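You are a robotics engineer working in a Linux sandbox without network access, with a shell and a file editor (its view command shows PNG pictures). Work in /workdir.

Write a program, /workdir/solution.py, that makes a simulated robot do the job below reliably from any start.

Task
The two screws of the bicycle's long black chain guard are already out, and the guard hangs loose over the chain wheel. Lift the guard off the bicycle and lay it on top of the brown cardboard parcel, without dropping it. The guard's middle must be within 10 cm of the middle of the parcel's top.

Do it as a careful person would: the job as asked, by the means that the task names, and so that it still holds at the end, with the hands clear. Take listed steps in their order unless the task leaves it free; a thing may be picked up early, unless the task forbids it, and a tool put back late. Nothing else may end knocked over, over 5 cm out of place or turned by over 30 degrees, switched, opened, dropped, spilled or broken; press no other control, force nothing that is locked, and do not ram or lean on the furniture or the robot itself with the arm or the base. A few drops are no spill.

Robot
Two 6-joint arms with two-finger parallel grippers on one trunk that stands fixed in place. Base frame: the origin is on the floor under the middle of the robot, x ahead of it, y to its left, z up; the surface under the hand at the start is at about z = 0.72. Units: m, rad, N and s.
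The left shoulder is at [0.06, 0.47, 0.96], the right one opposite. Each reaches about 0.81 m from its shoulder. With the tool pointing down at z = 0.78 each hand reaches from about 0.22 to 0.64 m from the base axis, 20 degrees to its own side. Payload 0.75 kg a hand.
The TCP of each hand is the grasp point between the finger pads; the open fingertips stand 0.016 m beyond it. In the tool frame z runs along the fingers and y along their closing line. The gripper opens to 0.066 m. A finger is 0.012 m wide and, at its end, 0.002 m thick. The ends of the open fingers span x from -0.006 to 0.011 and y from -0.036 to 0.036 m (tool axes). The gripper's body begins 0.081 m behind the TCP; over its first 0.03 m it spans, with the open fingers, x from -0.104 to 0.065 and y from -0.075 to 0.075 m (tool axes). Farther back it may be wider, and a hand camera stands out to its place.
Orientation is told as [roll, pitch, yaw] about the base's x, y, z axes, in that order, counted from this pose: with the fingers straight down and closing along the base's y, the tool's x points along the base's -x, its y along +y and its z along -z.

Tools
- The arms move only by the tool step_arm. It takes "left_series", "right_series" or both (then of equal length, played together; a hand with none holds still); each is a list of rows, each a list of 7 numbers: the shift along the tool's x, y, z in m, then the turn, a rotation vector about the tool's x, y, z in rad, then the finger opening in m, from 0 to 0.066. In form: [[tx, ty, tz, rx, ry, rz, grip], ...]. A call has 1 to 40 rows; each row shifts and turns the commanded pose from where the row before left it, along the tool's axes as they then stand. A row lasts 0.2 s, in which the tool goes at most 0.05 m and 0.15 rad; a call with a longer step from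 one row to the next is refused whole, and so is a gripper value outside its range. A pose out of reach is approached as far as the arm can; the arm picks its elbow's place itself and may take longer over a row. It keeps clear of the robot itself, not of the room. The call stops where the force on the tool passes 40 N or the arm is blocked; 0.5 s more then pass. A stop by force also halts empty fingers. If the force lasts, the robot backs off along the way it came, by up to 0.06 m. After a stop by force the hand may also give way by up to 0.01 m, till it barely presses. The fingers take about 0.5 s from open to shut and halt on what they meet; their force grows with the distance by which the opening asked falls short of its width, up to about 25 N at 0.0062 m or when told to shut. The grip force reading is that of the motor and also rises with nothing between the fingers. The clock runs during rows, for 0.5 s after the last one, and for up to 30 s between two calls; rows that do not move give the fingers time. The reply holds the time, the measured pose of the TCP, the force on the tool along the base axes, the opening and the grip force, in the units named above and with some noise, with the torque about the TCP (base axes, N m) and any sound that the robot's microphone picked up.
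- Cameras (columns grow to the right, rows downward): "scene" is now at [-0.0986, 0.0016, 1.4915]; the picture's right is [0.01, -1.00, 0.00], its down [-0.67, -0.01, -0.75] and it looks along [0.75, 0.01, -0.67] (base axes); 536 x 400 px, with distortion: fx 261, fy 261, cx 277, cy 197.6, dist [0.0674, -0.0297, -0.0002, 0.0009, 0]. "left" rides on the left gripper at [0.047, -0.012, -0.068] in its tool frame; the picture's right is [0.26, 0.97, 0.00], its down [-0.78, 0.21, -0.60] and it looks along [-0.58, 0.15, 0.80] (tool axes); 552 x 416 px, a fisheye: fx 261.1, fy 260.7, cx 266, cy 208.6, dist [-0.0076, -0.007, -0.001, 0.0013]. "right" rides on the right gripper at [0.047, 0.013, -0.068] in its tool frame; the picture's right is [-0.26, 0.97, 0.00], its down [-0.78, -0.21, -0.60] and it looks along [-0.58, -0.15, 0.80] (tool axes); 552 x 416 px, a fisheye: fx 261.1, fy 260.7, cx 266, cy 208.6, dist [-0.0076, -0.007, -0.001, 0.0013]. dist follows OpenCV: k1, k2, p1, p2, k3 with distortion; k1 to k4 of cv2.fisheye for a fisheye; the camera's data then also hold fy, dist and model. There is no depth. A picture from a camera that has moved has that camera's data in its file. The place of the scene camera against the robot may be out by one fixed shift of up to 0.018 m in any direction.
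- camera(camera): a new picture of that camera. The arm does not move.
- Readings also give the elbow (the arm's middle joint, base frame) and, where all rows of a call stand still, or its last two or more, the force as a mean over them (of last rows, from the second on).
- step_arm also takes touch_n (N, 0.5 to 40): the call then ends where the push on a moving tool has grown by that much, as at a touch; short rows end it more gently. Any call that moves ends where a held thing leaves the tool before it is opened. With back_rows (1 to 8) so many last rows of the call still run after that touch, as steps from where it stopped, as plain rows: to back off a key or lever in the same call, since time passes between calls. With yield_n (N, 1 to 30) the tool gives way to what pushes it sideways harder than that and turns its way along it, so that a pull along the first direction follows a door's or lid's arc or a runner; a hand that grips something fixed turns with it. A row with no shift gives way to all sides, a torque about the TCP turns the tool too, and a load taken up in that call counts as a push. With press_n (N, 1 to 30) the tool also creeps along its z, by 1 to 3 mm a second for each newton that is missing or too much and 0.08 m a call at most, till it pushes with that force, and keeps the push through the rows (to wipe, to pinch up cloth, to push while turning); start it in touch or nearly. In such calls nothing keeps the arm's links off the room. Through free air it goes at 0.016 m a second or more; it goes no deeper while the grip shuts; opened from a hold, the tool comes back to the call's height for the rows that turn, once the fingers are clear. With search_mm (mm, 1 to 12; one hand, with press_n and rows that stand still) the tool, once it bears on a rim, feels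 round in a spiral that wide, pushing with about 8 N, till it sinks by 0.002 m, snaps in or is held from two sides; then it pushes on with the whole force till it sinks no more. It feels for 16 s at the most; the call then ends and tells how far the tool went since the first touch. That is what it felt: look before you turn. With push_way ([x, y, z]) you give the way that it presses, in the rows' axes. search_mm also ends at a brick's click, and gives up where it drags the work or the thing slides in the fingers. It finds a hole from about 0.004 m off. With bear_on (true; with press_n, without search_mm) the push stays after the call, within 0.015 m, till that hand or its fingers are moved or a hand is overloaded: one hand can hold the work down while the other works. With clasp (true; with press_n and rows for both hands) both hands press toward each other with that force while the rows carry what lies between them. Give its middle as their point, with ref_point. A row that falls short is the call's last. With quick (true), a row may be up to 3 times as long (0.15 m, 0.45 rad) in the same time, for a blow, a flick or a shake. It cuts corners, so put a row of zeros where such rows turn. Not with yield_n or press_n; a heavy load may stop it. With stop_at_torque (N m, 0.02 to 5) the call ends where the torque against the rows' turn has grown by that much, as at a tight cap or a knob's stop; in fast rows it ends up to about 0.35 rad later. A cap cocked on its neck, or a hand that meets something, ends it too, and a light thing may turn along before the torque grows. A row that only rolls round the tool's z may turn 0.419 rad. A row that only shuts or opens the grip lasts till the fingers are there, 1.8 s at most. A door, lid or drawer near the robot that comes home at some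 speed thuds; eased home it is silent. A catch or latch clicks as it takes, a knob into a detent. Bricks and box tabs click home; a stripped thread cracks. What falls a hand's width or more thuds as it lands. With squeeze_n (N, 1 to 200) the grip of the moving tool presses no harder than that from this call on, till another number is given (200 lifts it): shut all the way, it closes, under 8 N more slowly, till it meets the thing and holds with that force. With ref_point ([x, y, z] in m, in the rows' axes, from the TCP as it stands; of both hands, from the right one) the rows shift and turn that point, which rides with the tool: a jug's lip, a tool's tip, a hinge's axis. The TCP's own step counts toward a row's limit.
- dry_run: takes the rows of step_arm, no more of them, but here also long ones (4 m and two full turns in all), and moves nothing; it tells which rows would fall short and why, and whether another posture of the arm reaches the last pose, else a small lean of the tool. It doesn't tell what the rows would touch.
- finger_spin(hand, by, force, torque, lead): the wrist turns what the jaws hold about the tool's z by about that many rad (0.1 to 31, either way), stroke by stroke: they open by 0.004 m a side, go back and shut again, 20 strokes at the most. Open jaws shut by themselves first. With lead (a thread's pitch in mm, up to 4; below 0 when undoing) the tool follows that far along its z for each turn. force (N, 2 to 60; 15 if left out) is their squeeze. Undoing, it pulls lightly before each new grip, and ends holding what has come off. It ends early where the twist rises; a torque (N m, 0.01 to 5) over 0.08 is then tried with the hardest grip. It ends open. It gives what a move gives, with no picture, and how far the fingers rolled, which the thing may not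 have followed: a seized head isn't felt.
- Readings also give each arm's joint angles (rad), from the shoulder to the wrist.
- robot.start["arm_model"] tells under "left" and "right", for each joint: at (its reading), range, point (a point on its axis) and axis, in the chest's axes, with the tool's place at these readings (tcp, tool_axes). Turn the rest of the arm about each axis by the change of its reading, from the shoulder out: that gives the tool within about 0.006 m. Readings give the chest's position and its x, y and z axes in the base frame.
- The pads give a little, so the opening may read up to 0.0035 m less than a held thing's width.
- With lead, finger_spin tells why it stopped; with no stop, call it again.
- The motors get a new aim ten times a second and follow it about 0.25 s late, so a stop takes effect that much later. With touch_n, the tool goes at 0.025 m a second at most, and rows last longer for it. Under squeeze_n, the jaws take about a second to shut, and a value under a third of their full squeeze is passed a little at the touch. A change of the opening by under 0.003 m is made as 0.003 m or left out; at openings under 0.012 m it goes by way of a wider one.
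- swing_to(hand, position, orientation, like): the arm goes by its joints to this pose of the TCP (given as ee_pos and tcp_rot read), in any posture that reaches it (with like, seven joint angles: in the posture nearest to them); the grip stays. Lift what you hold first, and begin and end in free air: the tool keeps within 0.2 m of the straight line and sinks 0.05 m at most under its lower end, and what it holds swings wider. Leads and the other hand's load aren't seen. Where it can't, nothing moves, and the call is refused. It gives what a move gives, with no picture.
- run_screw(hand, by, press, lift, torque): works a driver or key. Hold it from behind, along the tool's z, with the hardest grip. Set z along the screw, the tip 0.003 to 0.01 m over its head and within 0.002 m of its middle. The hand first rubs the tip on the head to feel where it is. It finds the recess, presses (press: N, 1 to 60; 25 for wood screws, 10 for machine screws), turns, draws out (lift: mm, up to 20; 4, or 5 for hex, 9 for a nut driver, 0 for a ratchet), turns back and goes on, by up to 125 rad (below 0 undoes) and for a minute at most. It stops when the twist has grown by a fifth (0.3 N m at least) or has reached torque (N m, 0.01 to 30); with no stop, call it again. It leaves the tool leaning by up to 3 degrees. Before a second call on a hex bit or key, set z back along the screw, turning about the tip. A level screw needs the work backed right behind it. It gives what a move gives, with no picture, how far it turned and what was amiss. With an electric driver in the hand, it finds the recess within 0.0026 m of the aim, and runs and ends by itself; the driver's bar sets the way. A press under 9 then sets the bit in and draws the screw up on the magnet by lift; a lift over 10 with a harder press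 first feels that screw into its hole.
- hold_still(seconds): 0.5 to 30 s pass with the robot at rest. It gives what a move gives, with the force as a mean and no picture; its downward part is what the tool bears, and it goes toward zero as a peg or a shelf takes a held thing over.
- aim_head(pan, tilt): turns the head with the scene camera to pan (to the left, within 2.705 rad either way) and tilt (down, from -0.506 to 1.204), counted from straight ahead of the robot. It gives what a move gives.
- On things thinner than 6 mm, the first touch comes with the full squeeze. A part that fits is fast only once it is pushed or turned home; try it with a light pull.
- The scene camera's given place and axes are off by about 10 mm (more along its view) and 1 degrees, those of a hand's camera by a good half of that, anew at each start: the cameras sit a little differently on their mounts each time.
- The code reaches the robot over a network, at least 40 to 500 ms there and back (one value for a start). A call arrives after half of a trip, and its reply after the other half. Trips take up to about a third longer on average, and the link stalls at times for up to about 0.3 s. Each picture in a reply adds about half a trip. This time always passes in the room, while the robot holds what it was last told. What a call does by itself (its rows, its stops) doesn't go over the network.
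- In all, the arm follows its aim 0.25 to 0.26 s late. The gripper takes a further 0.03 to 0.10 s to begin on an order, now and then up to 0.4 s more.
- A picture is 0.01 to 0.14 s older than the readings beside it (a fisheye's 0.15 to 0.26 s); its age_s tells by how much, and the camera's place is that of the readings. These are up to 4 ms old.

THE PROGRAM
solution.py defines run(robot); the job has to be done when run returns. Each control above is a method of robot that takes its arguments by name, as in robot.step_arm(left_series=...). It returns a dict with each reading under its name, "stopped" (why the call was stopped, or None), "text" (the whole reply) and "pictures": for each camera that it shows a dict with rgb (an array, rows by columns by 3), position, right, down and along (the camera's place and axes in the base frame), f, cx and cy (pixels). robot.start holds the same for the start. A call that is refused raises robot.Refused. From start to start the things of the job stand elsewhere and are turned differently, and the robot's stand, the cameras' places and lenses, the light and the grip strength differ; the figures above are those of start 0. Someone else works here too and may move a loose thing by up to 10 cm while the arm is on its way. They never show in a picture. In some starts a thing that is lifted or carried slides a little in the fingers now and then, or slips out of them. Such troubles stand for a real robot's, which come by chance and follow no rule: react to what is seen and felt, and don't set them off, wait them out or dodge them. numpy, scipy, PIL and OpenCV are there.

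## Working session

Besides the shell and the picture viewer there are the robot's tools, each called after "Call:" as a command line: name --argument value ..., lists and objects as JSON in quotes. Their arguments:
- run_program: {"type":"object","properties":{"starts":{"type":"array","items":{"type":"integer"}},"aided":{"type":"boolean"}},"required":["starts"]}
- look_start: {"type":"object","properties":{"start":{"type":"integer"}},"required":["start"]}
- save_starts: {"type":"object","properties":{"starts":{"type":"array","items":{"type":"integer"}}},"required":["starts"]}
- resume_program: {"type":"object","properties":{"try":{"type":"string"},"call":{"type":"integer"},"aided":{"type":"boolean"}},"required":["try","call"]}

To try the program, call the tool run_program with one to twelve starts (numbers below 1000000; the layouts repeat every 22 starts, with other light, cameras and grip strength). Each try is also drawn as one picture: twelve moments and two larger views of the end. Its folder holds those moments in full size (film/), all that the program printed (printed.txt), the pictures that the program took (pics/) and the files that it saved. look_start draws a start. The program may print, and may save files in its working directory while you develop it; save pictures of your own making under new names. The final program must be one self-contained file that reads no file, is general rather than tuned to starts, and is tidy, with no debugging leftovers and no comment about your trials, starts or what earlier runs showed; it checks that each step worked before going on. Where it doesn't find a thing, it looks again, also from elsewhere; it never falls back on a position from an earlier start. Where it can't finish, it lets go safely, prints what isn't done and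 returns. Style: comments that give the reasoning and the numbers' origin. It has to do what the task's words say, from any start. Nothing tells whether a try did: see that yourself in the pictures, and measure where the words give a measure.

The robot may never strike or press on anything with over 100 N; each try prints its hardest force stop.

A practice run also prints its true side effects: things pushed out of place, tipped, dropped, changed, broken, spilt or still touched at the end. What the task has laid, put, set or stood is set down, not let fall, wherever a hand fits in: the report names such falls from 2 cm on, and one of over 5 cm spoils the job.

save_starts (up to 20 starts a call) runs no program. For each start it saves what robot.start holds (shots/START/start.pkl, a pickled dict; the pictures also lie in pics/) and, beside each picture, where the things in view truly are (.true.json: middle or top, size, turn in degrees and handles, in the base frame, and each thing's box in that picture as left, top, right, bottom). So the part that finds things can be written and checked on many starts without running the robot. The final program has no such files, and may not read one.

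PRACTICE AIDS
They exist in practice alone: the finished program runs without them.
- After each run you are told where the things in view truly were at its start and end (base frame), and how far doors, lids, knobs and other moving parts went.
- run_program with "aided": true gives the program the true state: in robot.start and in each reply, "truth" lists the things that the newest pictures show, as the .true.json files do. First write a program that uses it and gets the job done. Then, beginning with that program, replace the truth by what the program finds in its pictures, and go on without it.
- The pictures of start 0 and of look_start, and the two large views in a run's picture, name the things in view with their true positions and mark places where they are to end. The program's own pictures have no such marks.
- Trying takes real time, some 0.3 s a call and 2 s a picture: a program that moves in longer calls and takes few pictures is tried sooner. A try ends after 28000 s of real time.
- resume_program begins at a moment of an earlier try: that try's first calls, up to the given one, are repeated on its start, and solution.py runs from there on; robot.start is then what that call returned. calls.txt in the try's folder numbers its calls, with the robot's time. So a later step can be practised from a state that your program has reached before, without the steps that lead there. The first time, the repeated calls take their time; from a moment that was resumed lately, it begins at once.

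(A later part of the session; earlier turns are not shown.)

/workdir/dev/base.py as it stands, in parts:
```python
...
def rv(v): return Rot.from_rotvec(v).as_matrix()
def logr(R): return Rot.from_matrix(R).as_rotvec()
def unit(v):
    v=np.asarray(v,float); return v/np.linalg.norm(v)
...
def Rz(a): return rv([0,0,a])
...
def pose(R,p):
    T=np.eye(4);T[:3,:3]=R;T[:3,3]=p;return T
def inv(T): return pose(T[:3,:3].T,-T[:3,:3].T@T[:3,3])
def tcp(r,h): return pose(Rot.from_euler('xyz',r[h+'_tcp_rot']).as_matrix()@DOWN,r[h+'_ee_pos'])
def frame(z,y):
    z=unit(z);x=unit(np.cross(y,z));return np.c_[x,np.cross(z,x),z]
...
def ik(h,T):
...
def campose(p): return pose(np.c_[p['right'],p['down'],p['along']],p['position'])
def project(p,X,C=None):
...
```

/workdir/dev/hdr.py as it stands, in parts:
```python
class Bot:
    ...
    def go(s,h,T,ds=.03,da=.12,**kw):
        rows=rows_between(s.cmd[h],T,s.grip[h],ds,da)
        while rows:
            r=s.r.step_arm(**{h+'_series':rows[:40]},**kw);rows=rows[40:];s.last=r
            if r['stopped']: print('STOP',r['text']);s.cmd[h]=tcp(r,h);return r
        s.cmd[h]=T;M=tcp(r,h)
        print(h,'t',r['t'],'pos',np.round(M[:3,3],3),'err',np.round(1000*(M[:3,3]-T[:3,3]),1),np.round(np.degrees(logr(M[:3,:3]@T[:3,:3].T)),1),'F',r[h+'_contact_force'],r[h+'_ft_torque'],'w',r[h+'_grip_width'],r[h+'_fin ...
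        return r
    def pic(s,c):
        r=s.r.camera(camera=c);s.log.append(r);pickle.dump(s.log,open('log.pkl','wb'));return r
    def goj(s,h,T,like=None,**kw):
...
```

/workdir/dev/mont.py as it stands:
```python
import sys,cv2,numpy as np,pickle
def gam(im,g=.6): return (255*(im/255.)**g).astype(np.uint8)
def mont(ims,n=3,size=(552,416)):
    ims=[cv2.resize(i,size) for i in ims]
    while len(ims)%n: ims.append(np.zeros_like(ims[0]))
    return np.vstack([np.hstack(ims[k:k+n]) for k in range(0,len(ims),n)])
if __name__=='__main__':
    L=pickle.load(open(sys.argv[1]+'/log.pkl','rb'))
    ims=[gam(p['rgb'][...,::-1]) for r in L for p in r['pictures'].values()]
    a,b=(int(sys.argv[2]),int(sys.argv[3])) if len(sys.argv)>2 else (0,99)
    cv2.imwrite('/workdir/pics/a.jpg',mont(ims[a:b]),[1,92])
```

View /workdir/pics/a.jpg

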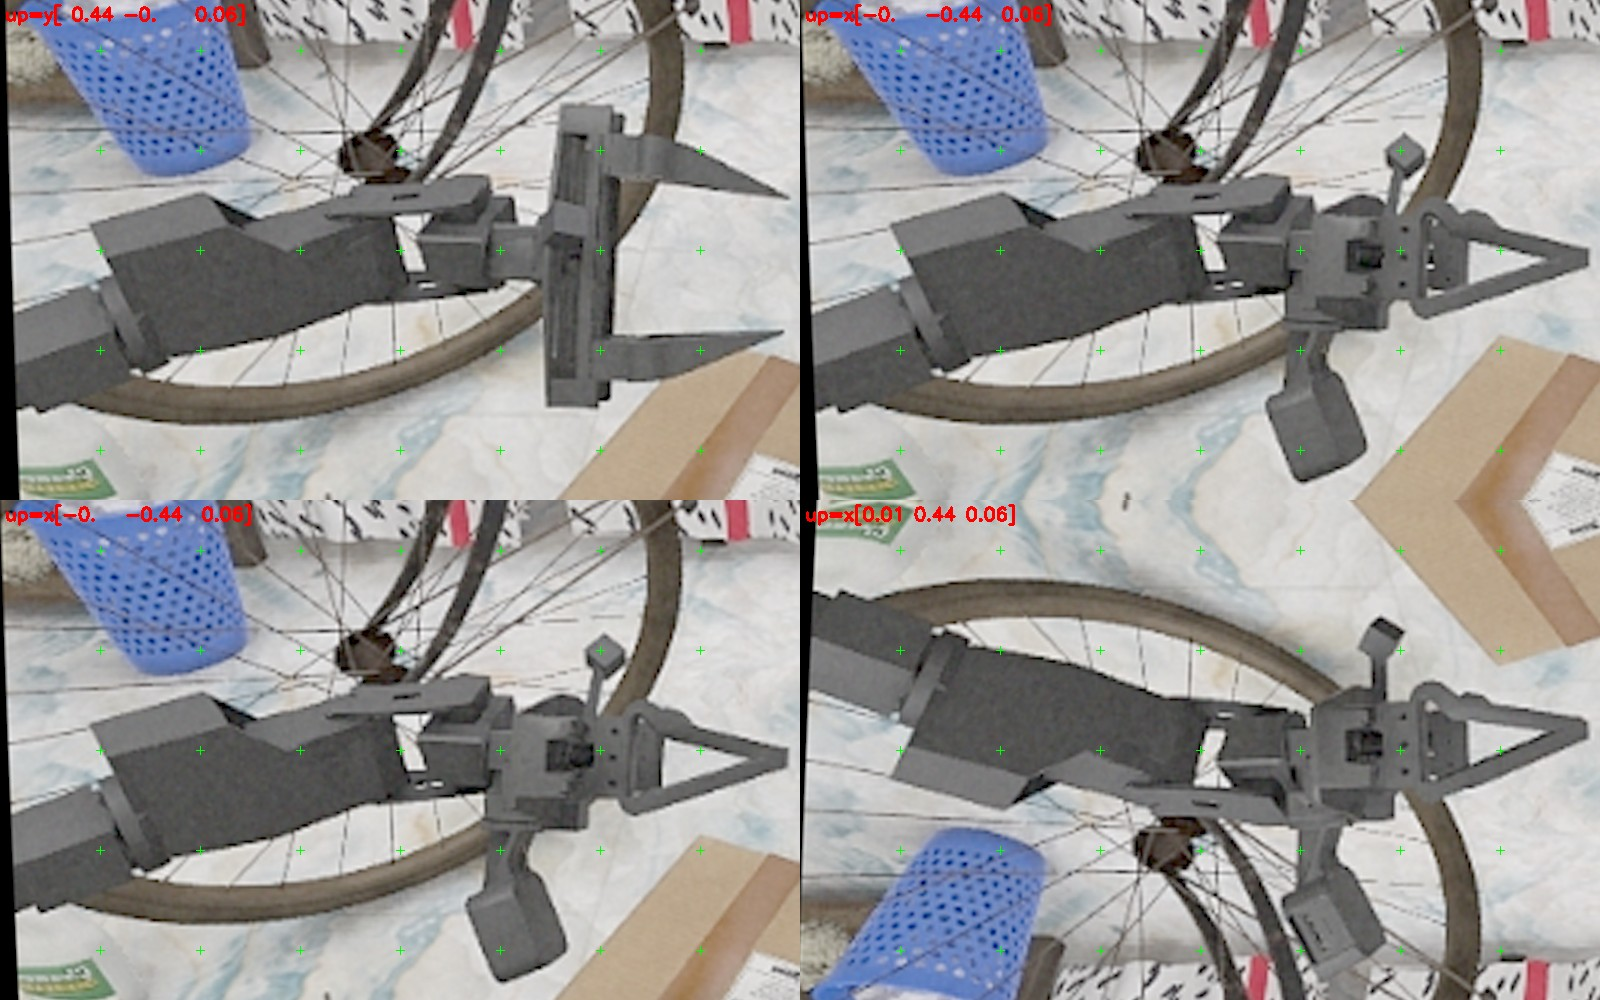

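```bash
cd /workdir/dev; cat > t4.py <<'E'
from base import *
from mont import gam,mont
P,Cs,X=pickle.load(open('../runs/005_start0/ba.pkl','rb'));G=pickle.load(open('G0.pkl','rb'))
t=X[(np.abs(X[:,2]-.72)<.06)&(X[:,0]<1.2)]
rng=np.random.default_rng(0);best=0
for i in range(3000):
    a,b,c=t[rng.choice(len(t),3,replace=False)];n=unit(np.cross(b-a,c-a)+1e-12);k=np.abs((t-a)@n)<.003
    if k.sum()>best: best=k.sum();K=k
c=t[K].mean(0);n=np.linalg.svd(t[K]-c)[2][2];n*=np.sign(n[2]);print(best,c,n,(G[:3,3]-c)@n,t[K].std(0))
R=rv(np.cross(n,[0,0,1]));ex=R@G[:3,0];print(R@G[:3,:3]);R=Rz(np.radians(-92)-np.arctan2(ex[1],ex[0]))@R
s=1.027;cen=G[:3,3]-G[:3,2]*.015
f=lambda x:(x-cen)@R.T*s+[.605,.323,1.022]
print(f(c))
Cs=[pose(R@C[:3,:3],f(C[:3,3])) for C in Cs];pickle.dump((P,Cs,f(X)),open('ba2.pkl','wb'))
for p,C in zip(P,Cs): print(np.round(1000*(C-campose(p))[:3,3]),np.round(np.degrees(logr(C[:3,:3]@campose(p)[:3,:3].T)),1))
def rect(p,C,X0,s=2000):
    u,v=np.meshgrid(np.arange(.75,0,-1/s),np.arange(1.22,.9,-1/s));W=np.stack([0*u+X0,u,v],-1)
    m=project(p,W,C).astype(np.float32);im=gam(cv2.remap(p['rgb'][...,::-1],m[...,0],m[...,1],cv2.INTER_CUBIC),.5)
    for x in np.arange(.05,.75,.05):
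        for y in np.arange(.95,1.21,.05): cv2.drawMarker(im,(int(round((.75-x)*s)),int(round((1.22-y)*s))),(0,255,0),0,8)
    return im
cv2.imwrite('../pics/a.jpg',np.vstack([rect(P[i],Cs[i],.615) for i in (6,10)]),[1,90])
E
python3 t4.py
```

```text
40 [0.72479726 0.15974463 0.71790408] [-0.0021581  -0.01764684  0.99984195] 0.2979743842233639 [0.14575751 0.37708416 0.00707967]
[[-0.02854077 -0.19296112 -0.98079123]
 [-0.89969246  0.43253031 -0.0589153 ]
 [ 0.43559029  0.88072898 -0.18595041]]
[0.73039262 0.14966347 0.7131156 ]
[-51.   1. -22.] [-2.1 -1.8 -1.1]
[ 3. 20.  3.] [-2.9 -1.4 -1.1]
[18. 20.  2.] [-2.9 -1.4 -1.2]
[11.  4.  8.] [-3.  -1.  -1.1]
[-1. -1.  3.] [-2.5 -0.6 -1.4]
[-3.  3.  4.] [-2.  -1.2 -0.4]
[-4.  5.  0.] [-1.3 -1.2  0.4]
[-5.  4.  0.] [-1.4 -1.   0.7]
[-5.  3.  1.] [-1.5 -0.4  0.8]
[-5.  2.  2.] [-1.5 -0.2  0.8]
[-8.  5.  1.] [-1.3 -0.1  0.9]
```

View /workdir/pics/a.jpg

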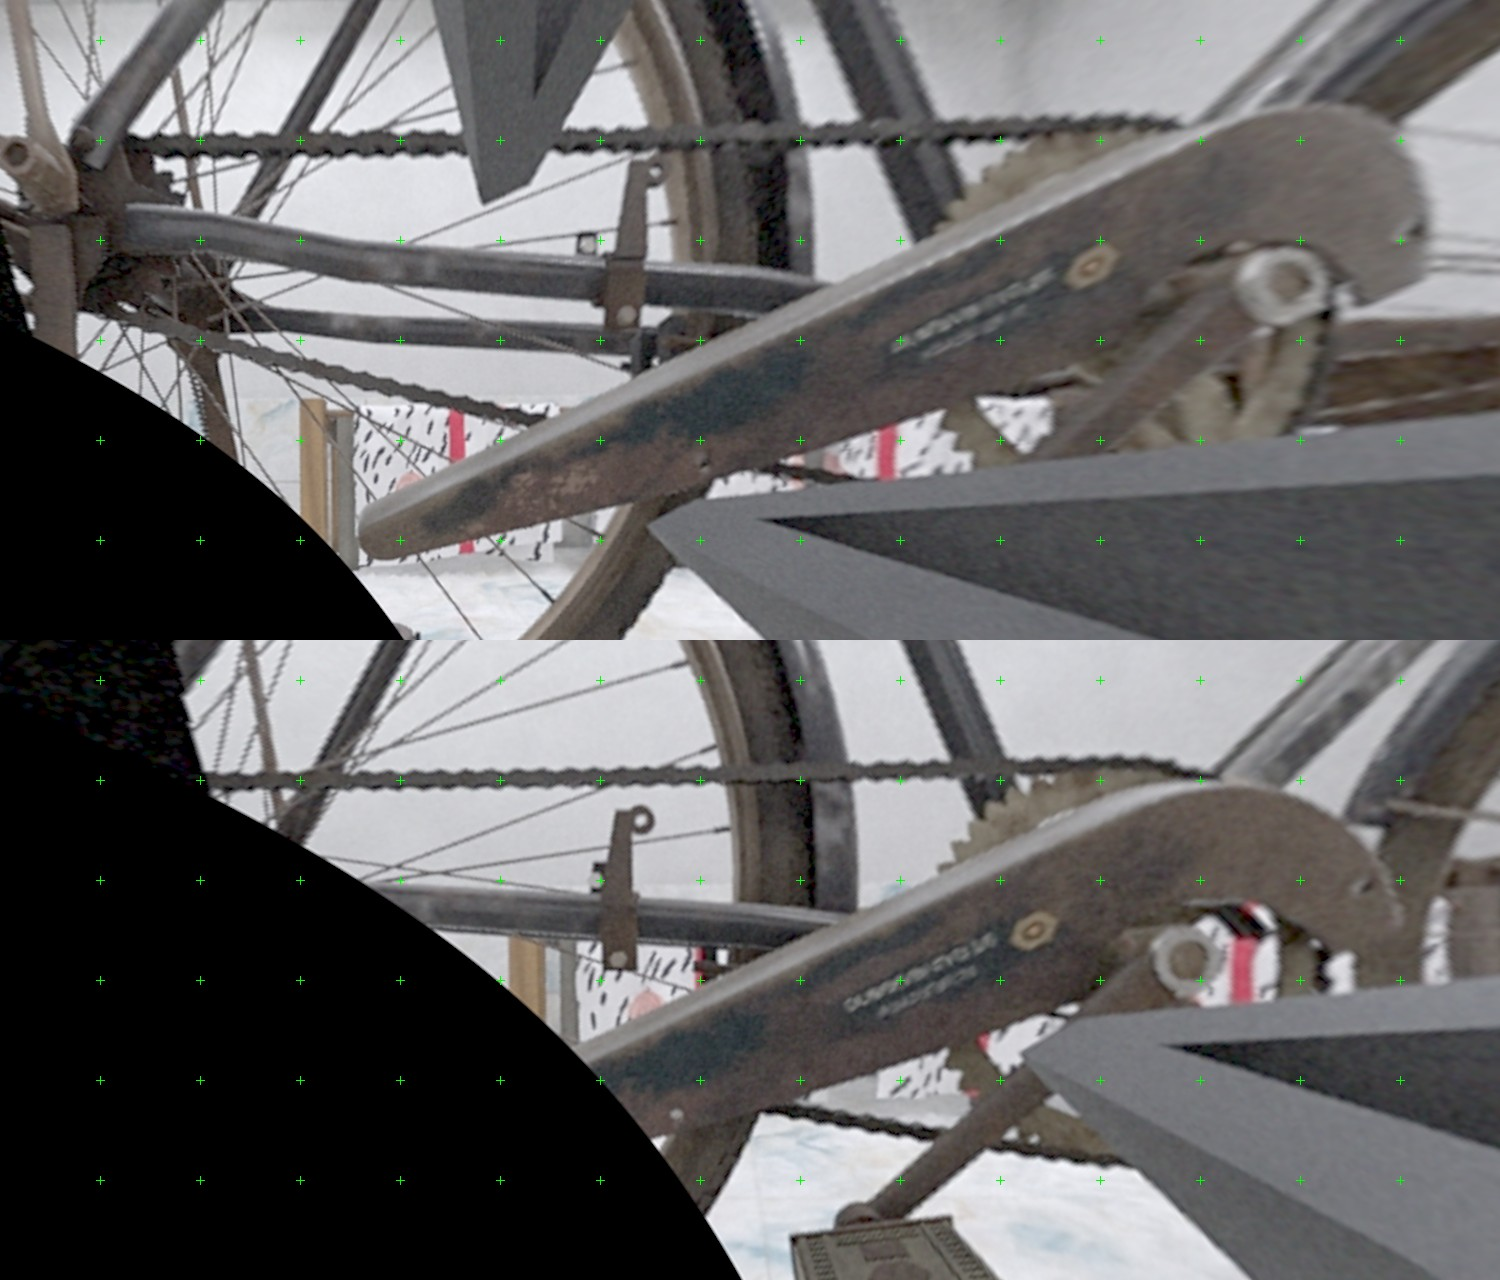

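```bash
cd /workdir/dev; cat > t5.py <<'E'
from base import *
from mont import gam,mont
P,Cs,X=pickle.load(open('ba2.pkl','rb'))
def gpose(tilt=106,yaw=-92,exz=.418,c=(.605,.323,1.022)):
    ex=np.r_[np.sqrt(1-exz**2)*np.array([np.cos(np.radians(yaw)),np.sin(np.radians(yaw))]),exz]
    h=unit(np.cross(ex,[0,0,1]));u=np.cross(h,ex);s=np.cos(np.radians(tilt))/u[2];ez=h*np.sqrt(1-s*s)+u*s
    return pose(np.c_[ex,np.cross(ez,ex),ez],c)
G=gpose()
a=np.linspace(np.pi/2,0,12);top=np.r_[[[-.245,.0555]],np.c_[.138+.111*np.cos(a),-.0555+.111*np.sin(a)]]
low=np.array([[-.249,.05],[-.245,.037],[-.1,.003],[.1,-.023],[.123,-.004],[.168,-.007],[.197,-.029],[.212,-.0555],[.249,-.0555]])
def dens(L,n=10): L=np.array(L);return np.concatenate([np.linspace(a,b,n) for a,b in zip(L,L[1:])])
def tf(T,X): return np.asarray(X)@T[:3,:3].T+T[:3,3]
a=np.linspace(0,6.3,40)
lines=[(tf(G,np.c_[top,0*top[:,0]+.0155]),(0,255,0)),(tf(G,np.c_[top,0*top[:,0]-.0155]),(0,255,255)),(tf(G,np.c_[low,0*low[:,0]+.0155]),(0,255,0)),
 ([[.615,.2,1.153],[.615,.69,1.147]],(0,0,255)),(np.c_[0*a+.615,.197+.098*np.cos(a),1.058+.098*np.sin(a)],(0,0,255)),([[.64,.197,1.058],[.63,.42,1.083],[.607,.69,1.112]],(255,0,0)),([[.62,.437,1.06],[.597,.43,1.135]],(255,0,255)),([[.615,.197,1.058],[.57,.197,1.058],[.57,.332,.942],[.46,.332,.942]],(255,255,0))]
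if __name__=='__main__':
    print(G)
    ims=[]
    for i in (1,2,3,9):
        im=cv2.resize(gam(P[i]['rgb'][...,::-1],.5)[:340,170:450],None,fx=2.5,fy=2.5,interpolation=cv2.INTER_CUBIC)
        for L,c in lines: cv2.polylines(im,[np.int32(((project(P[i],dens(L),Cs[i])+.5-[170,0])*2.5-.5)*8)],False,c,1,cv2.LINE_AA,3)
        ims.append(im)
    cv2.imwrite('../pics/a.jpg',np.hstack(ims[:3]),[1,90])
E
python3 t5.py
```

```text
[[-0.03170434 -0.28933087 -0.95670397  0.605     ]
 [-0.90789363  0.40864116 -0.09349635  0.323     ]
 [ 0.418       0.86562119 -0.27563736  1.022     ]
 [ 0.          0.          0.          1.        ]]
```

View /workdir/pics/a.jpg

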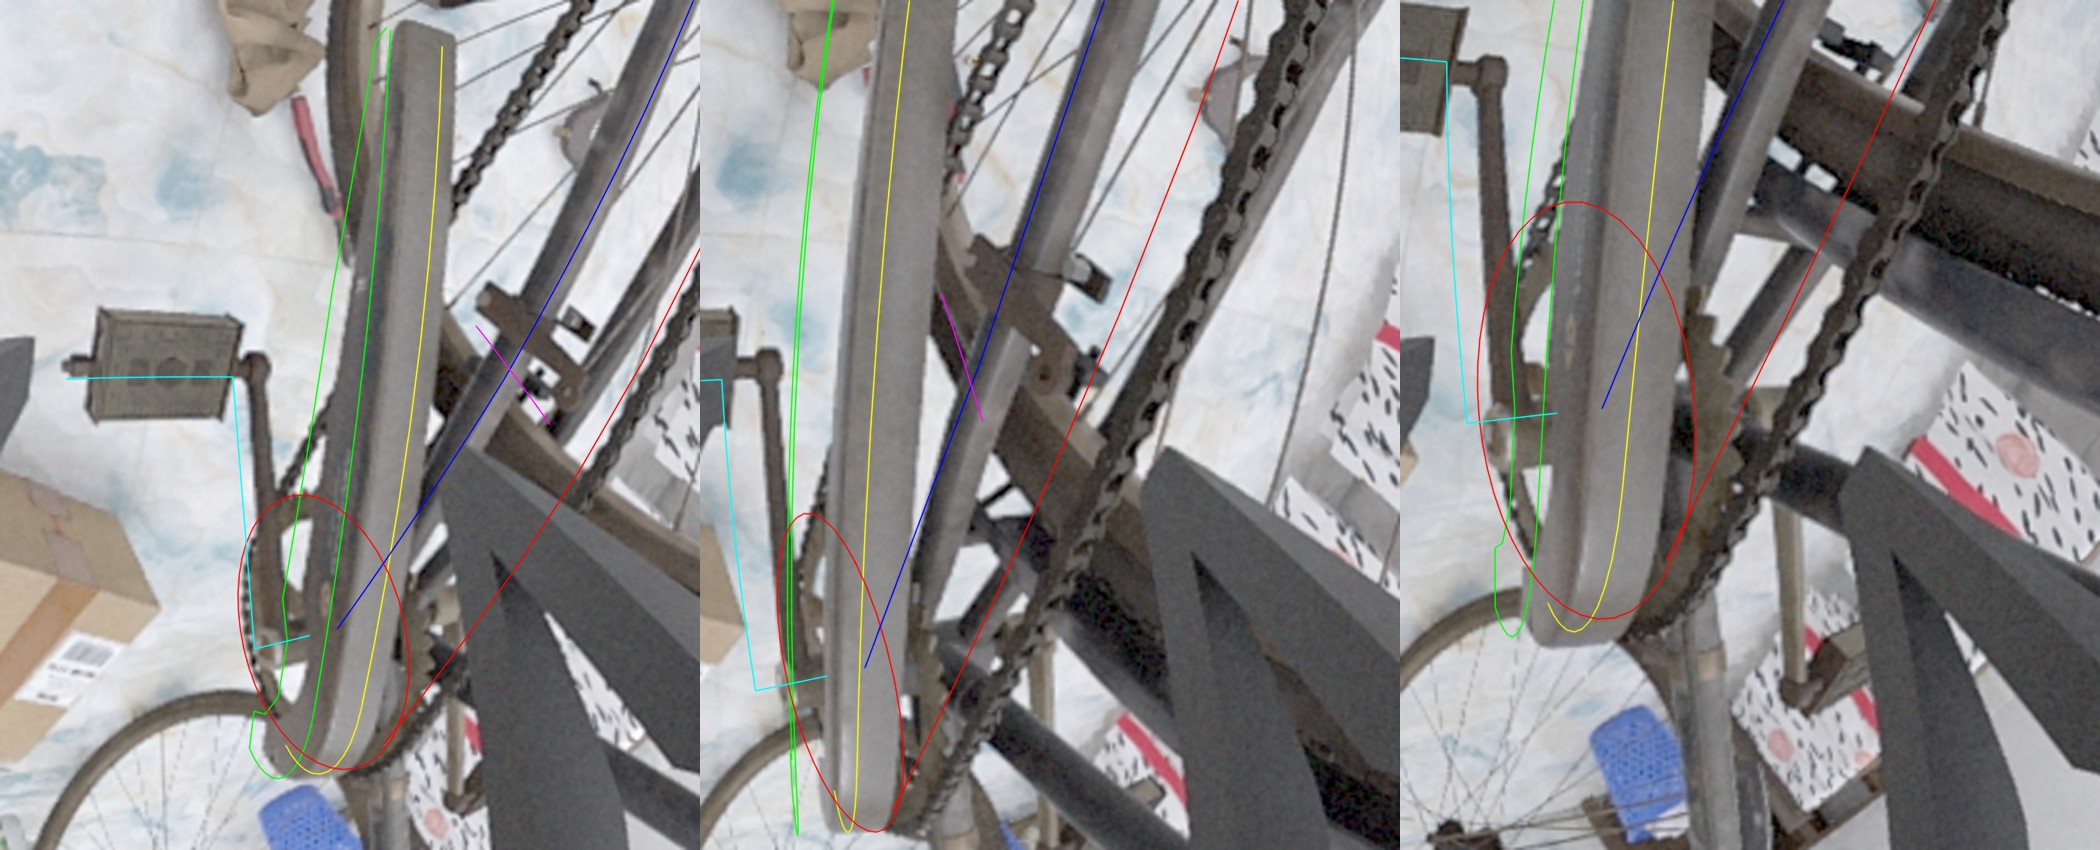

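```bash
cd /workdir; cat >> dev/hdr.py <<'E'
    def truth(s,cam='scene'):
        r=s.pic(cam);g=[t for t in r['truth'] if t['name']=='chain guard']
        print('   truth',[(t['centre'],t['yaw'],t['tilt'],t['foot_top_z']) for t in g])
    def settle(s,h,T,n=4):
        for i in range(n):
            M=tcp(s.last,h);e=T[:3,3]-M[:3,3];w=logr(T[:3,:3]@M[:3,:3].T)
            if np.linalg.norm(e)<.0015: break
            C=s.cmd[h];s.go(h,pose(rv(.7*w)@C[:3,:3],C[:3,3]+.8*e));print('   off',np.round(1000*(tcp(s.last,h)-T)[:3,3],1))
def gpose(tilt=106,yaw=-92,exz=.418,c=(.605,.323,1.022)):
    ex=np.r_[np.sqrt(1-exz**2)*np.array([np.cos(np.radians(yaw)),np.sin(np.radians(yaw))]),exz]
    h=unit(np.cross(ex,[0,0,1]));u=np.cross(h,ex);s=np.cos(np.radians(tilt))/u[2];ez=h*np.sqrt(1-s*s)+u*s
    return pose(np.c_[ex,np.cross(ez,ex),ez],c)
def shift(T,v): return pose(T[:3,:3],T[:3,3]+v)
def back(T,d): return shift(T,-d*T[:3,2])
E
cat > dev/e3.py <<'E'
def run(robot):
    b=Bot(robot);G=gpose();th=np.radians(12);h='left'
    T=G@pose(Rz(-.1)@frame((0,-np.sin(th),-np.cos(th)),(0,1,0)),(-.15,.035,.005))
    b.goj(h,pose(frame((1,0,-.6),(0,.4,.9)),(.42,.48,1.1)))
    b.goj(h,back(T,.1));b.go(h,back(T,.04));b.settle(h,back(T,.04));b.pic(h)
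    b.go(h,back(b.cmd[h],-.04),ds=.01);b.settle(h,T);b.pic(h)
    b.grip[h]=0;b.go(h,b.cmd[h]);robot.hold_still(seconds=1);b.truth(h);b.truth()
    b.go(h,shift(b.cmd[h],[-.005,0,.04]),ds=.01);b.truth(h);b.truth()
    b.go(h,shift(b.cmd[h],[-.06,0,.03]),ds=.01);b.truth(h);b.truth()
    b.go(h,shift(b.cmd[h],[-.08,0,.0]),ds=.02);b.truth(h);b.truth()
E
cat dev/base.py dev/hdr.py dev/e3.py > solution.py
```

```text
(no output)
```

Call:
run_program --starts '[0]' --aided true

```text
start 0: the program ran to its end; ended at 19 s after 20 calls; force stops 2, the hardest at 44 N; side effects: chain guard is still touched; picture: runs/007_start0/film.png
truly, at the start (base frame, m): chain guard middle [0.605, 0.323, 1.022], turned -92.0 degrees; parcel middle [0.441, -0.056, 0.795], turned 61.0 degrees; rear guard bracket middle [0.599, 0.437, 1.11], turned to 0.0 degrees (shut 0.0, open 0.0); right pedal middle [0.512, 0.332, 0.942], turned to 0.0 degrees (shut 0.0, open 360.0); front wheel middle [0.622, -0.421, 1.063], turned to -0.6 degrees (shut 0.0, open 360.0); rear sprocket middle [0.615, 0.697, 1.112], turned to -2.3 degrees (shut 0.0, open 360.0); rear brake stirrup middle [0.659, 0.342, 1.053], slid to -0.0 (shut 0.0, open 0.004); rear wheel middle [0.662, 0.697, 1.112], turned to 0.0 degrees (shut 0.0, open 360.0); flat screwdriver middle [0.406, -0.474, 0.731], turned -30.0 degrees
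truly, at the end (base frame, m): chain guard middle [0.598, 0.324, 1.044], turned -90.0 degrees; parcel middle [0.441, -0.056, 0.795], turned 61.0 degrees; rear guard bracket middle [0.598, 0.438, 1.11], turned to -0.0 degrees (shut 0.0, open 0.0); rear brake stirrup middle [0.658, 0.342, 1.053], slid to -0.0 (shut 0.0, open 0.004); right pedal middle [0.511, 0.331, 0.941], turned to 0.0 degrees (shut 0.0, open 360.0); rear sprocket middle [0.613, 0.697, 1.112], turned to -2.9 degrees (shut 0.0, open 360.0); rear wheel middle [0.66, 0.697, 1.112], turned to 0.1 degrees (shut 0.0, open 360.0); stand catch middle [0.578, 0.732, 1.092], turned to -0.0 degrees (shut 0.0, open 90.0); bicycle stand middle [0.66, 0.68, 0.887], turned to -0.0 degrees (shut 0.0, open 72.0); pedal crank middle [0.647, 0.197, 1.058], turned to -1.2 degrees (shut 0.0, open 360.0); brown rag middle [0.624, 0.564, 0.735], its own corners [[0.673, 0.585, 0.721], [0.655, 0.665, 0.72], [0.601, 0.58, 0.721], [0.684, 0.513, 0.722]], 25% lying open; front wheel middle [0.621, -0.421, 1.062], turned to -0.6 degrees (shut 0.0, open 360.0); pliers handle middle [0.737, 0.436, 0.729], turned to -0.0 degrees (shut -13.0, open 22.0); combination pliers middle [0.765, 0.444, 0.728], turned -90.0 degrees; flat screwdriver middle [0.406, -0.474, 0.731], turned -30.0 degrees; bicycle middle [0.66, 0.424, 1.34], turned -90.0 degrees
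truly, parts that move: rear guard bracket turns from 0 (shut) to 0 (open) degrees: 0 at the start, 0 to 0 on the way, -0 at the end; right pedal turns from 0 (shut) to 360 (open) degrees: 0 at the start, 0 to 0 on the way, 0 at the end; front wheel turns from 0 (shut) to 360 (open) degrees: -0.6 at the start, -0.6 to -0.6 on the way, -0.6 at the end; rear sprocket turns from 0 (shut) to 360 (open) degrees: -2.3 at the start, -2.9 to -2.2 on the way, -2.9 at the end; rear brake stirrup slides from 0 (shut) to 4 (open) mm: -0 at the start, -0 to -0 on the way, -0 at the end; rear wheel turns from 0 (shut) to 360 (open) degrees: 0 at the start, 0 to 0.2 on the way, 0.1 at the end; pedal crank turns from 0 (shut) to 360 (open) degrees: -1 at the start, -1.2 to -0.9 on the way, -1.2 at the end; bicycle stand turns from 0 (shut) to 72 (open) degrees: -0 at the start, -0 to -0 on the way, -0 at the end
.6, 0.7, -18.7] [0.29, -0.83, 0.13] w 0.042 24.9 q [ 0.    0.3   2.16  0.03 -0.92 -1.27] []
   truth [([0.604, 0.323, 1.03], -91.0, 103, [0.884, 1.176])]
   truth [([0.604, 0.323, 1.03], -91.0, 103, [0.884, 1.176])]
STOP t: 17.8
left_ee_pos: [0.5743, 0.4778, 1.0234]
left_tcp_rot: [1.625, -0.307, -1.553]
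left_contact_force: [-5.6, 1.5, 5.3]
left_ft_torque: [0.15, 0.33, 0.0]
left_grip_width: 0.0411
left_finger_force: 22.4
left_joint angles: [-0.003, 0.208, 0.0, 2.227, 0.038, -0.916, -1.29]
left_elbow: [0.18, 0.47, 1.2411]
right_ee_pos: [0.3, -0.47, 1.1584]
right_tcp_rot: [0.0, 0.007, 0.001]
right_contact_force: [-0.4, -0.6, 0.0]
right_ft_torque: [0.05, -0.14, 0.02]
right_grip_width: 0.066
right_finger_force: 0.1
right_joint angles: [0.0, -0.337, 0.0, 1.585, 0.0, 1.902, -0.002]
right_elbow: [0.017, -0.4701, 1.263]
left joints allow a turn about the tool's z of: [1.745, -4.189]
chest position: [0.0, 0.0001, 0.9599]
chest axes: [[1.0, 0.0001, -0.0002], [-0.0001, 1.0, 0.0], [0.0002, 0.0, 1.0]]
head pan, tilt: [0.016, 0.73]
stops so far: 1, the hardest at 40 N
stopped in row 5 (left hand): the force on the tool passed its limit at 40 N (the readings are from after the stop); the commanded pose is now the measured one
   truth [([0.598, 0.324, 1.045], -89.0, 102, [0.914, 1.177])]
   truth [([0.598, 0.324, 1.045], -89.0, 102, [0.913, 1.177])]
STOP t: 19.1
left_ee_pos: [0.5667, 0.4786, 1.021]
left_tcp_rot: [1.629, -0.297, -1.551]
left_contact_force: [-13.6, 1.7, 1.6]
left_ft_torque: [0.29, -0.49, -0.06]
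left_grip_width: 0.0396
left_finger_force: 18.3
left_joint angles: [-0.003, 0.199, 0.0, 2.258, 0.04, -0.942, -1.299]
left_elbow: [0.178, 0.4709, 1.2418]
right_ee_pos: [0.3, -0.47, 1.1584]
right_tcp_rot: [0.0, 0.007, 0.001]
right_contact_force: [-0.4, -0.8, -0.8]
right_ft_torque: [0.0, -0.14, -0.03]
right_grip_width: 0.066
right_finger_force: 0.0
right_joint angles: [0.0, -0.337, 0.0, 1.585, 0.0, 1.902, -0.002]
right_elbow: [0.017, -0.4701, 1.263]
left joints allow a turn about the tool's z of: [1.745, -4.363]
chest position: [-0.0001, 0.0002, 0.9599]
chest axes: [[1.0, 0.0, 0.0], [0.0, 1.0, -0.0001], [0.0, 0.0001, 1.0]]
head pan, tilt: [0.016, 0.73]
stops so far: 2, the hardest at 44 N
stopped in row 3 (left hand): the force on the tool passed its limit at 44 N (the readings are from after the stop); the commanded pose is now the measured one
   truth [([0.596, 0.324, 1.044], -90.0, 103, [0.914, 1.174])]
   truth [([0.597, 0.324, 1.044], -90.0, 103, [0.914, 1.173])]
```

```bash
cd /workdir; grep -E "^left (J )?t|off|truth" runs/007_start0/printed.txt | cut -c1-170; python3 dev/mont.py runs/007_start0 0 6
```

```text
left J t 3.8 pos [0.422 0.479 1.095] err [ 1.9 -0.9 -4.8] [-0.1  1.1 -0.3] F [13.2, -0.2, 5.6] [0.08, 0.41, -0.05] w 0.066 0.1 q [-0.05 -0.54  2.27  0.12  0.41 -1.23] [-0
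left J t 7.7 pos [0.498 0.472 0.984] err [2.6 1.3 4.3] [-0.1 -0.3  0.1] F [3.7, 1.3, 7.3] [-0.1, 0.41, 0.09] w 0.066 0.1 q [ 0.02  0.2   2.53  0.04 -1.25 -1.25] [ 0.02  0
left t 8.7 pos [0.553 0.47  0.987] err [-2.3 -1.8  2.1] [-0.1 -0.  -0.1] F [-12.5, -1.0, 5.4] [-0.01, -0.36, 0.02] w 0.066 0.2 q [ 0.02  0.29  2.33  0.04 -1.13 -1.25] []
left t 9.5 pos [0.556 0.472 0.984] err [-1.3 -1.2  0.7] [-0.   0.2 -0.1] F [-12.4, -0.9, 6.4] [-0.07, 0.02, 0.11] w 0.066 0.1 q [ 0.01  0.3   2.31  0.04 -1.13 -1.25] []
   off [ 0.5  0.2 -0.9]
left t 11.0 pos [0.594 0.474 0.988] err [-3.  -1.   0.9] [-0.   0.1 -0.1] F [-13.3, -1.8, 4.3] [-0.03, -0.41, 0.12] w 0.066 0.0 q [ 0.    0.37  2.17  0.04 -1.04 -1.25] []
left t 12.6 pos [0.595 0.474 0.986] err [-2.1 -1.  -0.7] [-0.2  0.6 -0.3] F [-14.2, -2.7, 1.2] [-0.07, -0.65, 0.26] w 0.0422 25.0 q [ 0.    0.37  2.16  0.03 -1.04 -1.25] 
   truth [([0.605, 0.324, 1.024], -92.0, 107, [0.87, 1.177])]
   truth [([0.605, 0.324, 1.024], -92.0, 107, [0.87, 1.177])]
left t 16.1 pos [0.594 0.475 0.999] err [  2.    0.1 -27.5] [ 0.8  3.4 -0.2] F [8.6, 0.7, -18.7] [0.29, -0.83, 0.13] w 0.042 24.9 q [ 0.    0.3   2.16  0.03 -0.92 -1.27] 
   truth [([0.604, 0.323, 1.03], -91.0, 103, [0.884, 1.176])]
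   truth [([0.604, 0.323, 1.03], -91.0, 103, [0.884, 1.176])]
   truth [([0.598, 0.324, 1.045], -89.0, 102, [0.914, 1.177])]
   truth [([0.598, 0.324, 1.045], -89.0, 102, [0.913, 1.177])]
   truth [([0.596, 0.324, 1.044], -90.0, 103, [0.914, 1.174])]
   truth [([0.597, 0.324, 1.044], -90.0, 103, [0.914, 1.173])]
```

View /workdir/pics/a.jpg

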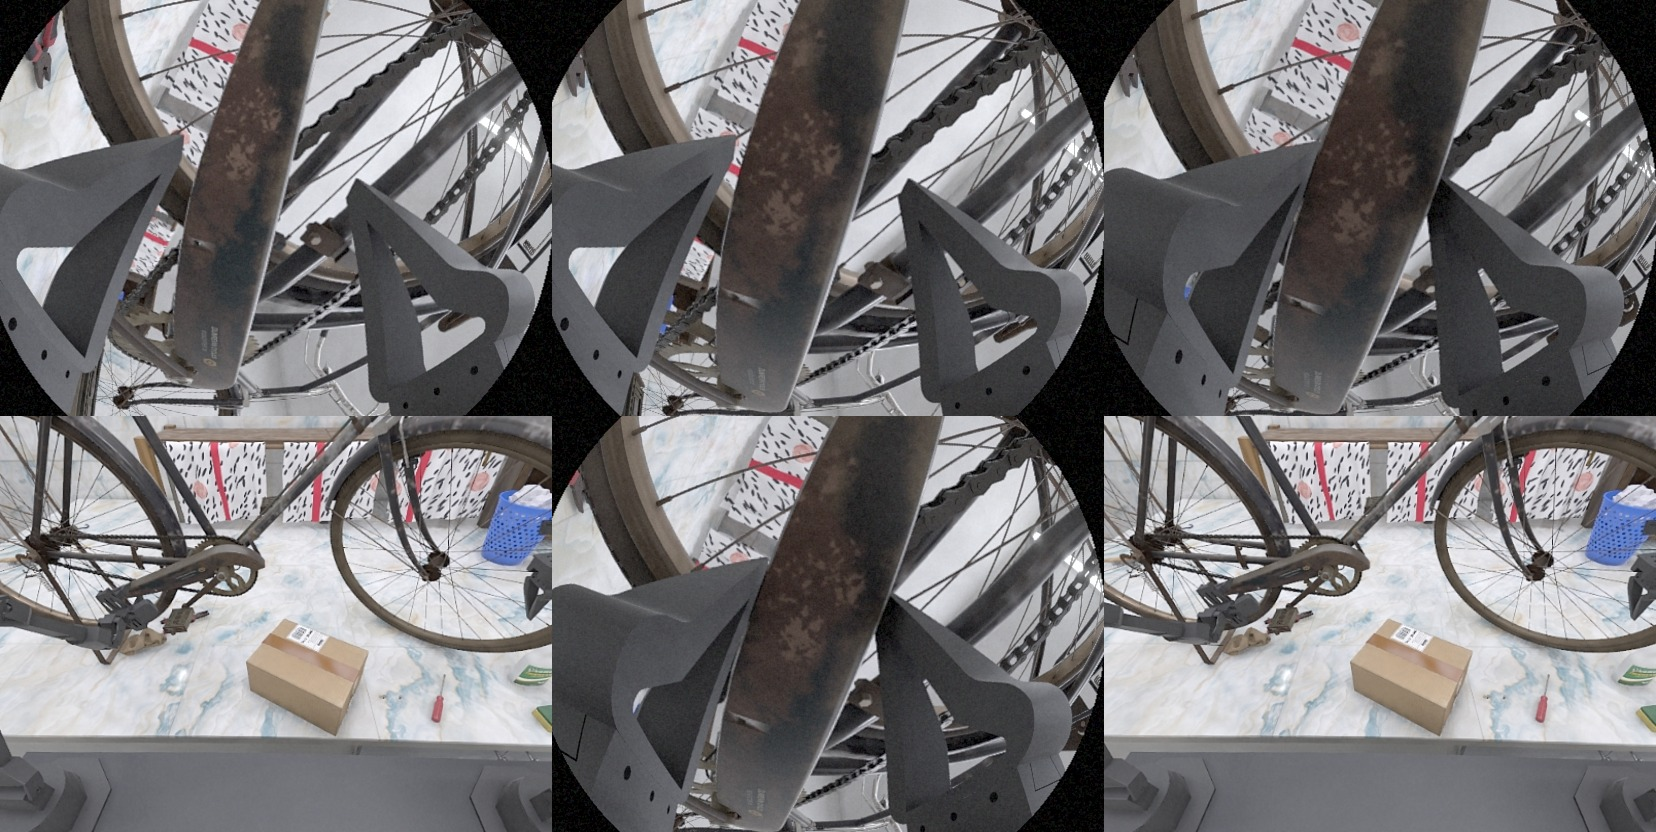

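```bash
cd /workdir; cat > dev/e4.py <<'E'
def look(c,t,y,h='right'):
    M=pose(np.array([[-.2561,-.7757,-.5767],[.9667,-.2054,-.153],[0,-.5967,.8024]]),(.047,.013,-.068))
    u,_,v=np.linalg.svd(M[:3,:3]);M[:3,:3]=u@v
    a=unit(np.array(t)-c);d=frame(unit([-.45,-.13,.85]),(0,1,0));R=frame(a,y)@d.T
    return pose(R,np.array(c)-R@M[:3,3])
def run(robot):
    b=Bot(robot);h='right';G=gpose(yaw=-137,c=(.657,-.129,1.022))
    for c,t,y in [((.3,-.05,.22),(.15,-.02,0),(0,1,0)),((.4,-.0,.1),(.2,-.02,0),(0,1,0)),((.42,.05,.0),(.2,-.02,0),(0,1,0)),((.35,.15,.0),(.18,0,0),(0,1,0)),((.28,.2,.04),(.14,.02,0),(0,0,-1)),((.22,.2,.12),(.1,.02,0),(0,0,-1))]:
        best=None
        for s in (1,-1):
            T=look(G[:3,:3]@c+G[:3,3],G[:3,:3]@t+G[:3,3],s*G[:3,:3]@y)
            print(np.round(T[:3,3],2),np.round((inv(G)@T)[:3,3],2),np.round(ik(h,T),2))
            if ik(h,T) and best is None: best=T
        if robot is not None and best is not None and not DRY: b.goj(h,best);robot.hold_still(seconds=.5);b.pic(h)
DRY=__name__=='__main__'
if DRY:
    class R: start=pickle.load(open('shots/5/start.pkl','rb'))
    run(R)
E
cat dev/base.py dev/hdr.py dev/e4.py > solution.py; python3 solution.py
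```

```text
[ 0.37 -0.22  1.05] [ 0.26 -0.04  0.15] [[ 0.94 -0.23  2.53 -2.36  0.84 -2.69]
 [ 0.94 -0.23  2.53  0.79 -0.84  0.45]]
[ 0.37 -0.2   1.05] [ 0.25 -0.04  0.16] [[ 1.19  0.44  1.86 -1.59  1.87  0.22]]
[ 0.4  -0.31  1.14] [ 0.33 -0.01  0.05] [[ 0.16 -0.49  2.19  1.07  0.66  0.02]]
[ 0.39 -0.29  1.13] [ 0.32 -0.01  0.07] [[ 1.03 -0.24  2.14 -1.49  1.23 -0.35]
 [ 1.03 -0.24  2.14  1.66 -1.23  2.79]]
[ 0.44 -0.34  1.19] [ 0.34  0.02 -0.01] [[-0.04 -0.06  1.47  0.86  1.49  0.3 ]
 [-0.04 -0.06  1.47 -2.28 -1.49 -2.84]]
[ 0.43 -0.32  1.18] [0.34 0.03 0.01] [[ 0.63 -0.37  1.84 -0.68  0.88 -1.52]
 [ 0.63 -0.37  1.84  2.46 -0.88  1.62]]
[ 0.48 -0.27  1.23] [ 0.29  0.09 -0.01] [[0.25 0.46 0.4  0.52 1.98 1.02]]
[ 0.47 -0.25  1.22] [0.29 0.1  0.01] [[ 0.78  0.15  1.03 -0.72  1.55 -1.79]
 [ 0.78  0.15  1.03  2.42 -1.55  1.35]]
[ 0.49 -0.2   1.23] [0.24 0.13 0.03] [[ 0.7   0.07  1.18 -0.39  1.08  2.84]
 [ 0.7   0.07  1.18  2.75 -1.08 -0.3 ]]
[ 0.5  -0.18  1.23] [0.22 0.14 0.02] []
[ 0.48 -0.13  1.19] [0.19 0.13 0.08] [[ 0.94  0.22  1.19  2.22 -1.12 -0.01]]
[ 0.5  -0.12  1.2 ] [0.17 0.15 0.08] []
```

```bash
cd /workdir; sed -i 's/if ik(h,T) and best is None: best=T/if ik(h,T): best=T/' dev/e4.py; cat dev/base.py dev/hdr.py dev/e4.py > solution.py
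```

```text
(no output)
```

Call:
run_program --starts '[5]'

```text
start 5: the program ran to its end; ended at 43 s after 19 calls; force stops 0; side effects: none; picture: runs/008_start5/film.png
truly, at the start (base frame, m): chain guard middle [0.657, -0.129, 1.022], turned -137.0 degrees; parcel middle [0.402, -0.173, 0.795], turned -128.0 degrees; long brake rod middle [0.462, -0.371, 1.269], slid to -0.0 (shut -0.001, open 0.005); front wheel middle [0.142, -0.667, 1.063], turned to -0.6 degrees (shut 0.0, open 360.0); left pedal middle [0.618, -0.459, 1.174], turned to 0.0 degrees (shut 0.0, open 360.0); pedal crank middle [0.598, -0.249, 1.058], turned to -1.0 degrees (shut 0.0, open 360.0); handlebar middle [0.37, -0.516, 1.536], turned to -41.6 degrees (shut -62.0, open 62.0)
truly, at the end (base frame, m): chain guard middle [0.657, -0.129, 1.022], turned -137.0 degrees; parcel middle [0.402, -0.173, 0.795], turned -128.0 degrees; pedal crank middle [0.598, -0.249, 1.058], turned to -1.0 degrees (shut 0.0, open 360.0); long brake rod middle [0.462, -0.371, 1.269], slid to -0.0 (shut -0.001, open 0.005); rear brake stirrup middle [0.708, -0.154, 1.053], slid to -0.0 (shut 0.0, open 0.004); rear guard bracket middle [0.733, -0.044, 1.11], turned to 0.0 degrees (shut 0.0, open 0.0); right pedal middle [0.597, -0.057, 0.942], turned to 0.0 degrees (shut 0.0, open 360.0); bicycle middle [0.768, -0.097, 1.34], turned -135.0 degrees; left pedal middle [0.618, -0.459, 1.174], turned to 0.0 degrees (shut 0.0, open 360.0)
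truly, parts that move: long brake rod slides from -1 (shut) to 5 (open) mm: -0 at the start, -0 to -0 on the way, -0 at the end; front wheel turns from 0 (shut) to 360 (open) degrees: -0.6 at the start, -0.6 to -0.6 on the way, -0.6 at the end; left pedal turns from 0 (shut) to 360 (open) degrees: 0 at the start, 0 to 0 on the way, 0 at the end; pedal crank turns from 0 (shut) to 360 (open) degrees: -1 at the start, -1 to -1 on the way, -1 at the end; handlebar turns from -62 (shut) to 62 (open) degrees: -41.6 at the start, -41.6 to -41.6 on the way, -41.6 at the end; right pedal turns from 0 (shut) to 360 (open) degrees: 0 at the start, 0 to 0 on the way, 0 at the end; rear brake stirrup slides from 0 (shut) to 4 (open) mm: -0 at the start, -0 to -0 on the way, -0 at the end; rear guard bracket turns from 0 (shut) to 0 (open) degrees: 0 at the start, 0 to 0 on the way, 0 at the end
[ 0.37 -0.22  1.05] [ 0.26 -0.04  0.15] [[ 0.94 -0.23  2.53 -2.36  0.84 -2.69]
 [ 0.94 -0.23  2.53  0.79 -0.84  0.45]]
[ 0.37 -0.2   1.05] [ 0.25 -0.04  0.16] [[ 1.19  0.44  1.86 -1.59  1.87  0.22]]
right J t 5.9 pos [ 0.375 -0.208  1.05 ] err [ 1.1 -4.2  2.1] [ 0.  -0.1 -0.6] F [1.1, 2.7, 5.7] [-0.1, -0.07, -0.38] w 0.066 0.0 q [ 1.18  0.43  1.87 -1.59  1.87  0.22] [ 1.19  0.44  1.86 -1.59  1.87  0.22]
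[ 0.4  -0.31  1.14] [ 0.33 -0.01  0.05] [[ 0.16 -0.49  2.19  1.07  0.66  0.02]]
[ 0.39 -0.29  1.13] [ 0.32 -0.01  0.07] [[ 1.03 -0.24  2.14 -1.49  1.23 -0.35]
 [ 1.03 -0.24  2.14  1.66 -1.23  2.79]]
right J t 9.8 pos [ 0.389 -0.283  1.128] err [-1.1  4.  -4.3] [-1.2 -0.  -0.2] F [5.6, 12.9, 1.6] [-0.1, -0.18, -0.29] w 0.066 0.0 q [ 1.04 -0.22  2.14 -1.49  1.25 -0.35] [ 1.03 -0.24  2.14 -1.49  1.23 -0.35]
[ 0.44 -0.34  1.19] [ 0.34  0.02 -0.01] [[-0.04 -0.06  1.47  0.86  1.49  0.3 ]
 [-0.04 -0.06  1.47 -2.28 -1.49 -2.84]]
[ 0.43 -0.32  1.18] [0.34 0.03 0.01] [[ 0.63 -0.37  1.84 -0.68  0.88 -1.52]
 [ 0.63 -0.37  1.84  2.46 -0.88  1.62]]
right J t 14.8 pos [ 0.428 -0.319  1.172] err [  1.8   1.5 -13.1] [-1.6  1.6 -0.1] F [-0.6, 2.2, -7.0] [-0.27, 0.23, -0.31] w 0.066 0.1 q [ 0.64 -0.35  1.86 -0.68  0.89 -1.52] [ 0.63 -0.37  1.84 -0.68  0.88 -1.52]
[ 0.48 -0.27  1.23] [ 0.29  0.09 -0.01] [[0.25 0.46 0.4  0.52 1.98 1.02]]
[ 0.47 -0.25  1.22] [0.29 0.1  0.01] [[ 0.78  0.15  1.03 -0.72  1.55 -1.79]
 [ 0.78  0.15  1.03  2.42 -1.55  1.35]]
right J t 19.1 pos [ 0.466 -0.252  1.222] err [-2.   0.8 -0.5] [-0.3  0.1  0.2] F [-12.1, -14.4, -14.9] [0.22, -0.19, 0.25] w 0.066 0.0 q [ 0.78  0.15  1.04 -0.72  1.55 -1.79] [ 0.78  0.15  1.03 -0.72  1.55 -1.79]
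[ 0.49 -0.2   1.23] [0.24 0.13 0.03] [[ 0.7   0.07  1.18 -0.39  1.08  2.84]
 [ 0.7   0.07  1.18  2.75 -1.08 -0.3 ]]
[ 0.5  -0.18  1.23] [0.22 0.14 0.02] []
right J t 32.3 pos [ 0.495 -0.189  1.211] err [  5.2   6.7 -14.5] [-1.4  1.3  0.2] F [13.1, 11.5, 9.9] [-0.11, 0.31, -0.07] w 0.066 0.2 q [ 0.7   0.1   1.17 -0.39  1.08  2.84] [ 0.7   0.07  1.18 -0.39  1.08  2.84]
[ 0.48 -0.13  1.19] [0.19 0.13 0.08] [[ 0.94  0.22  1.19  2.22 -1.12 -0.01]]
[ 0.5  -0.12  1.2 ] [0.17 0.15 0.08] []
right J t 40.8 pos [ 0.482 -0.128  1.199] err [-0.9  1.   6. ] [ 0.2 -0.7  0.2] F [-1.0, -1.8, 2.6] [0.17, -0.29, 0.3] w 0.066 0.1 q [ 0.95  0.22  1.18  2.21 -1.12 -0.01] [ 0.94  0.22  1.19  2.22 -1.12 -0.01]
```

```bash
cd /workdir; python3 dev/mont.py $(ls -d runs/*_start5 | tail -1) 0 6
```

```text
(no output)
```

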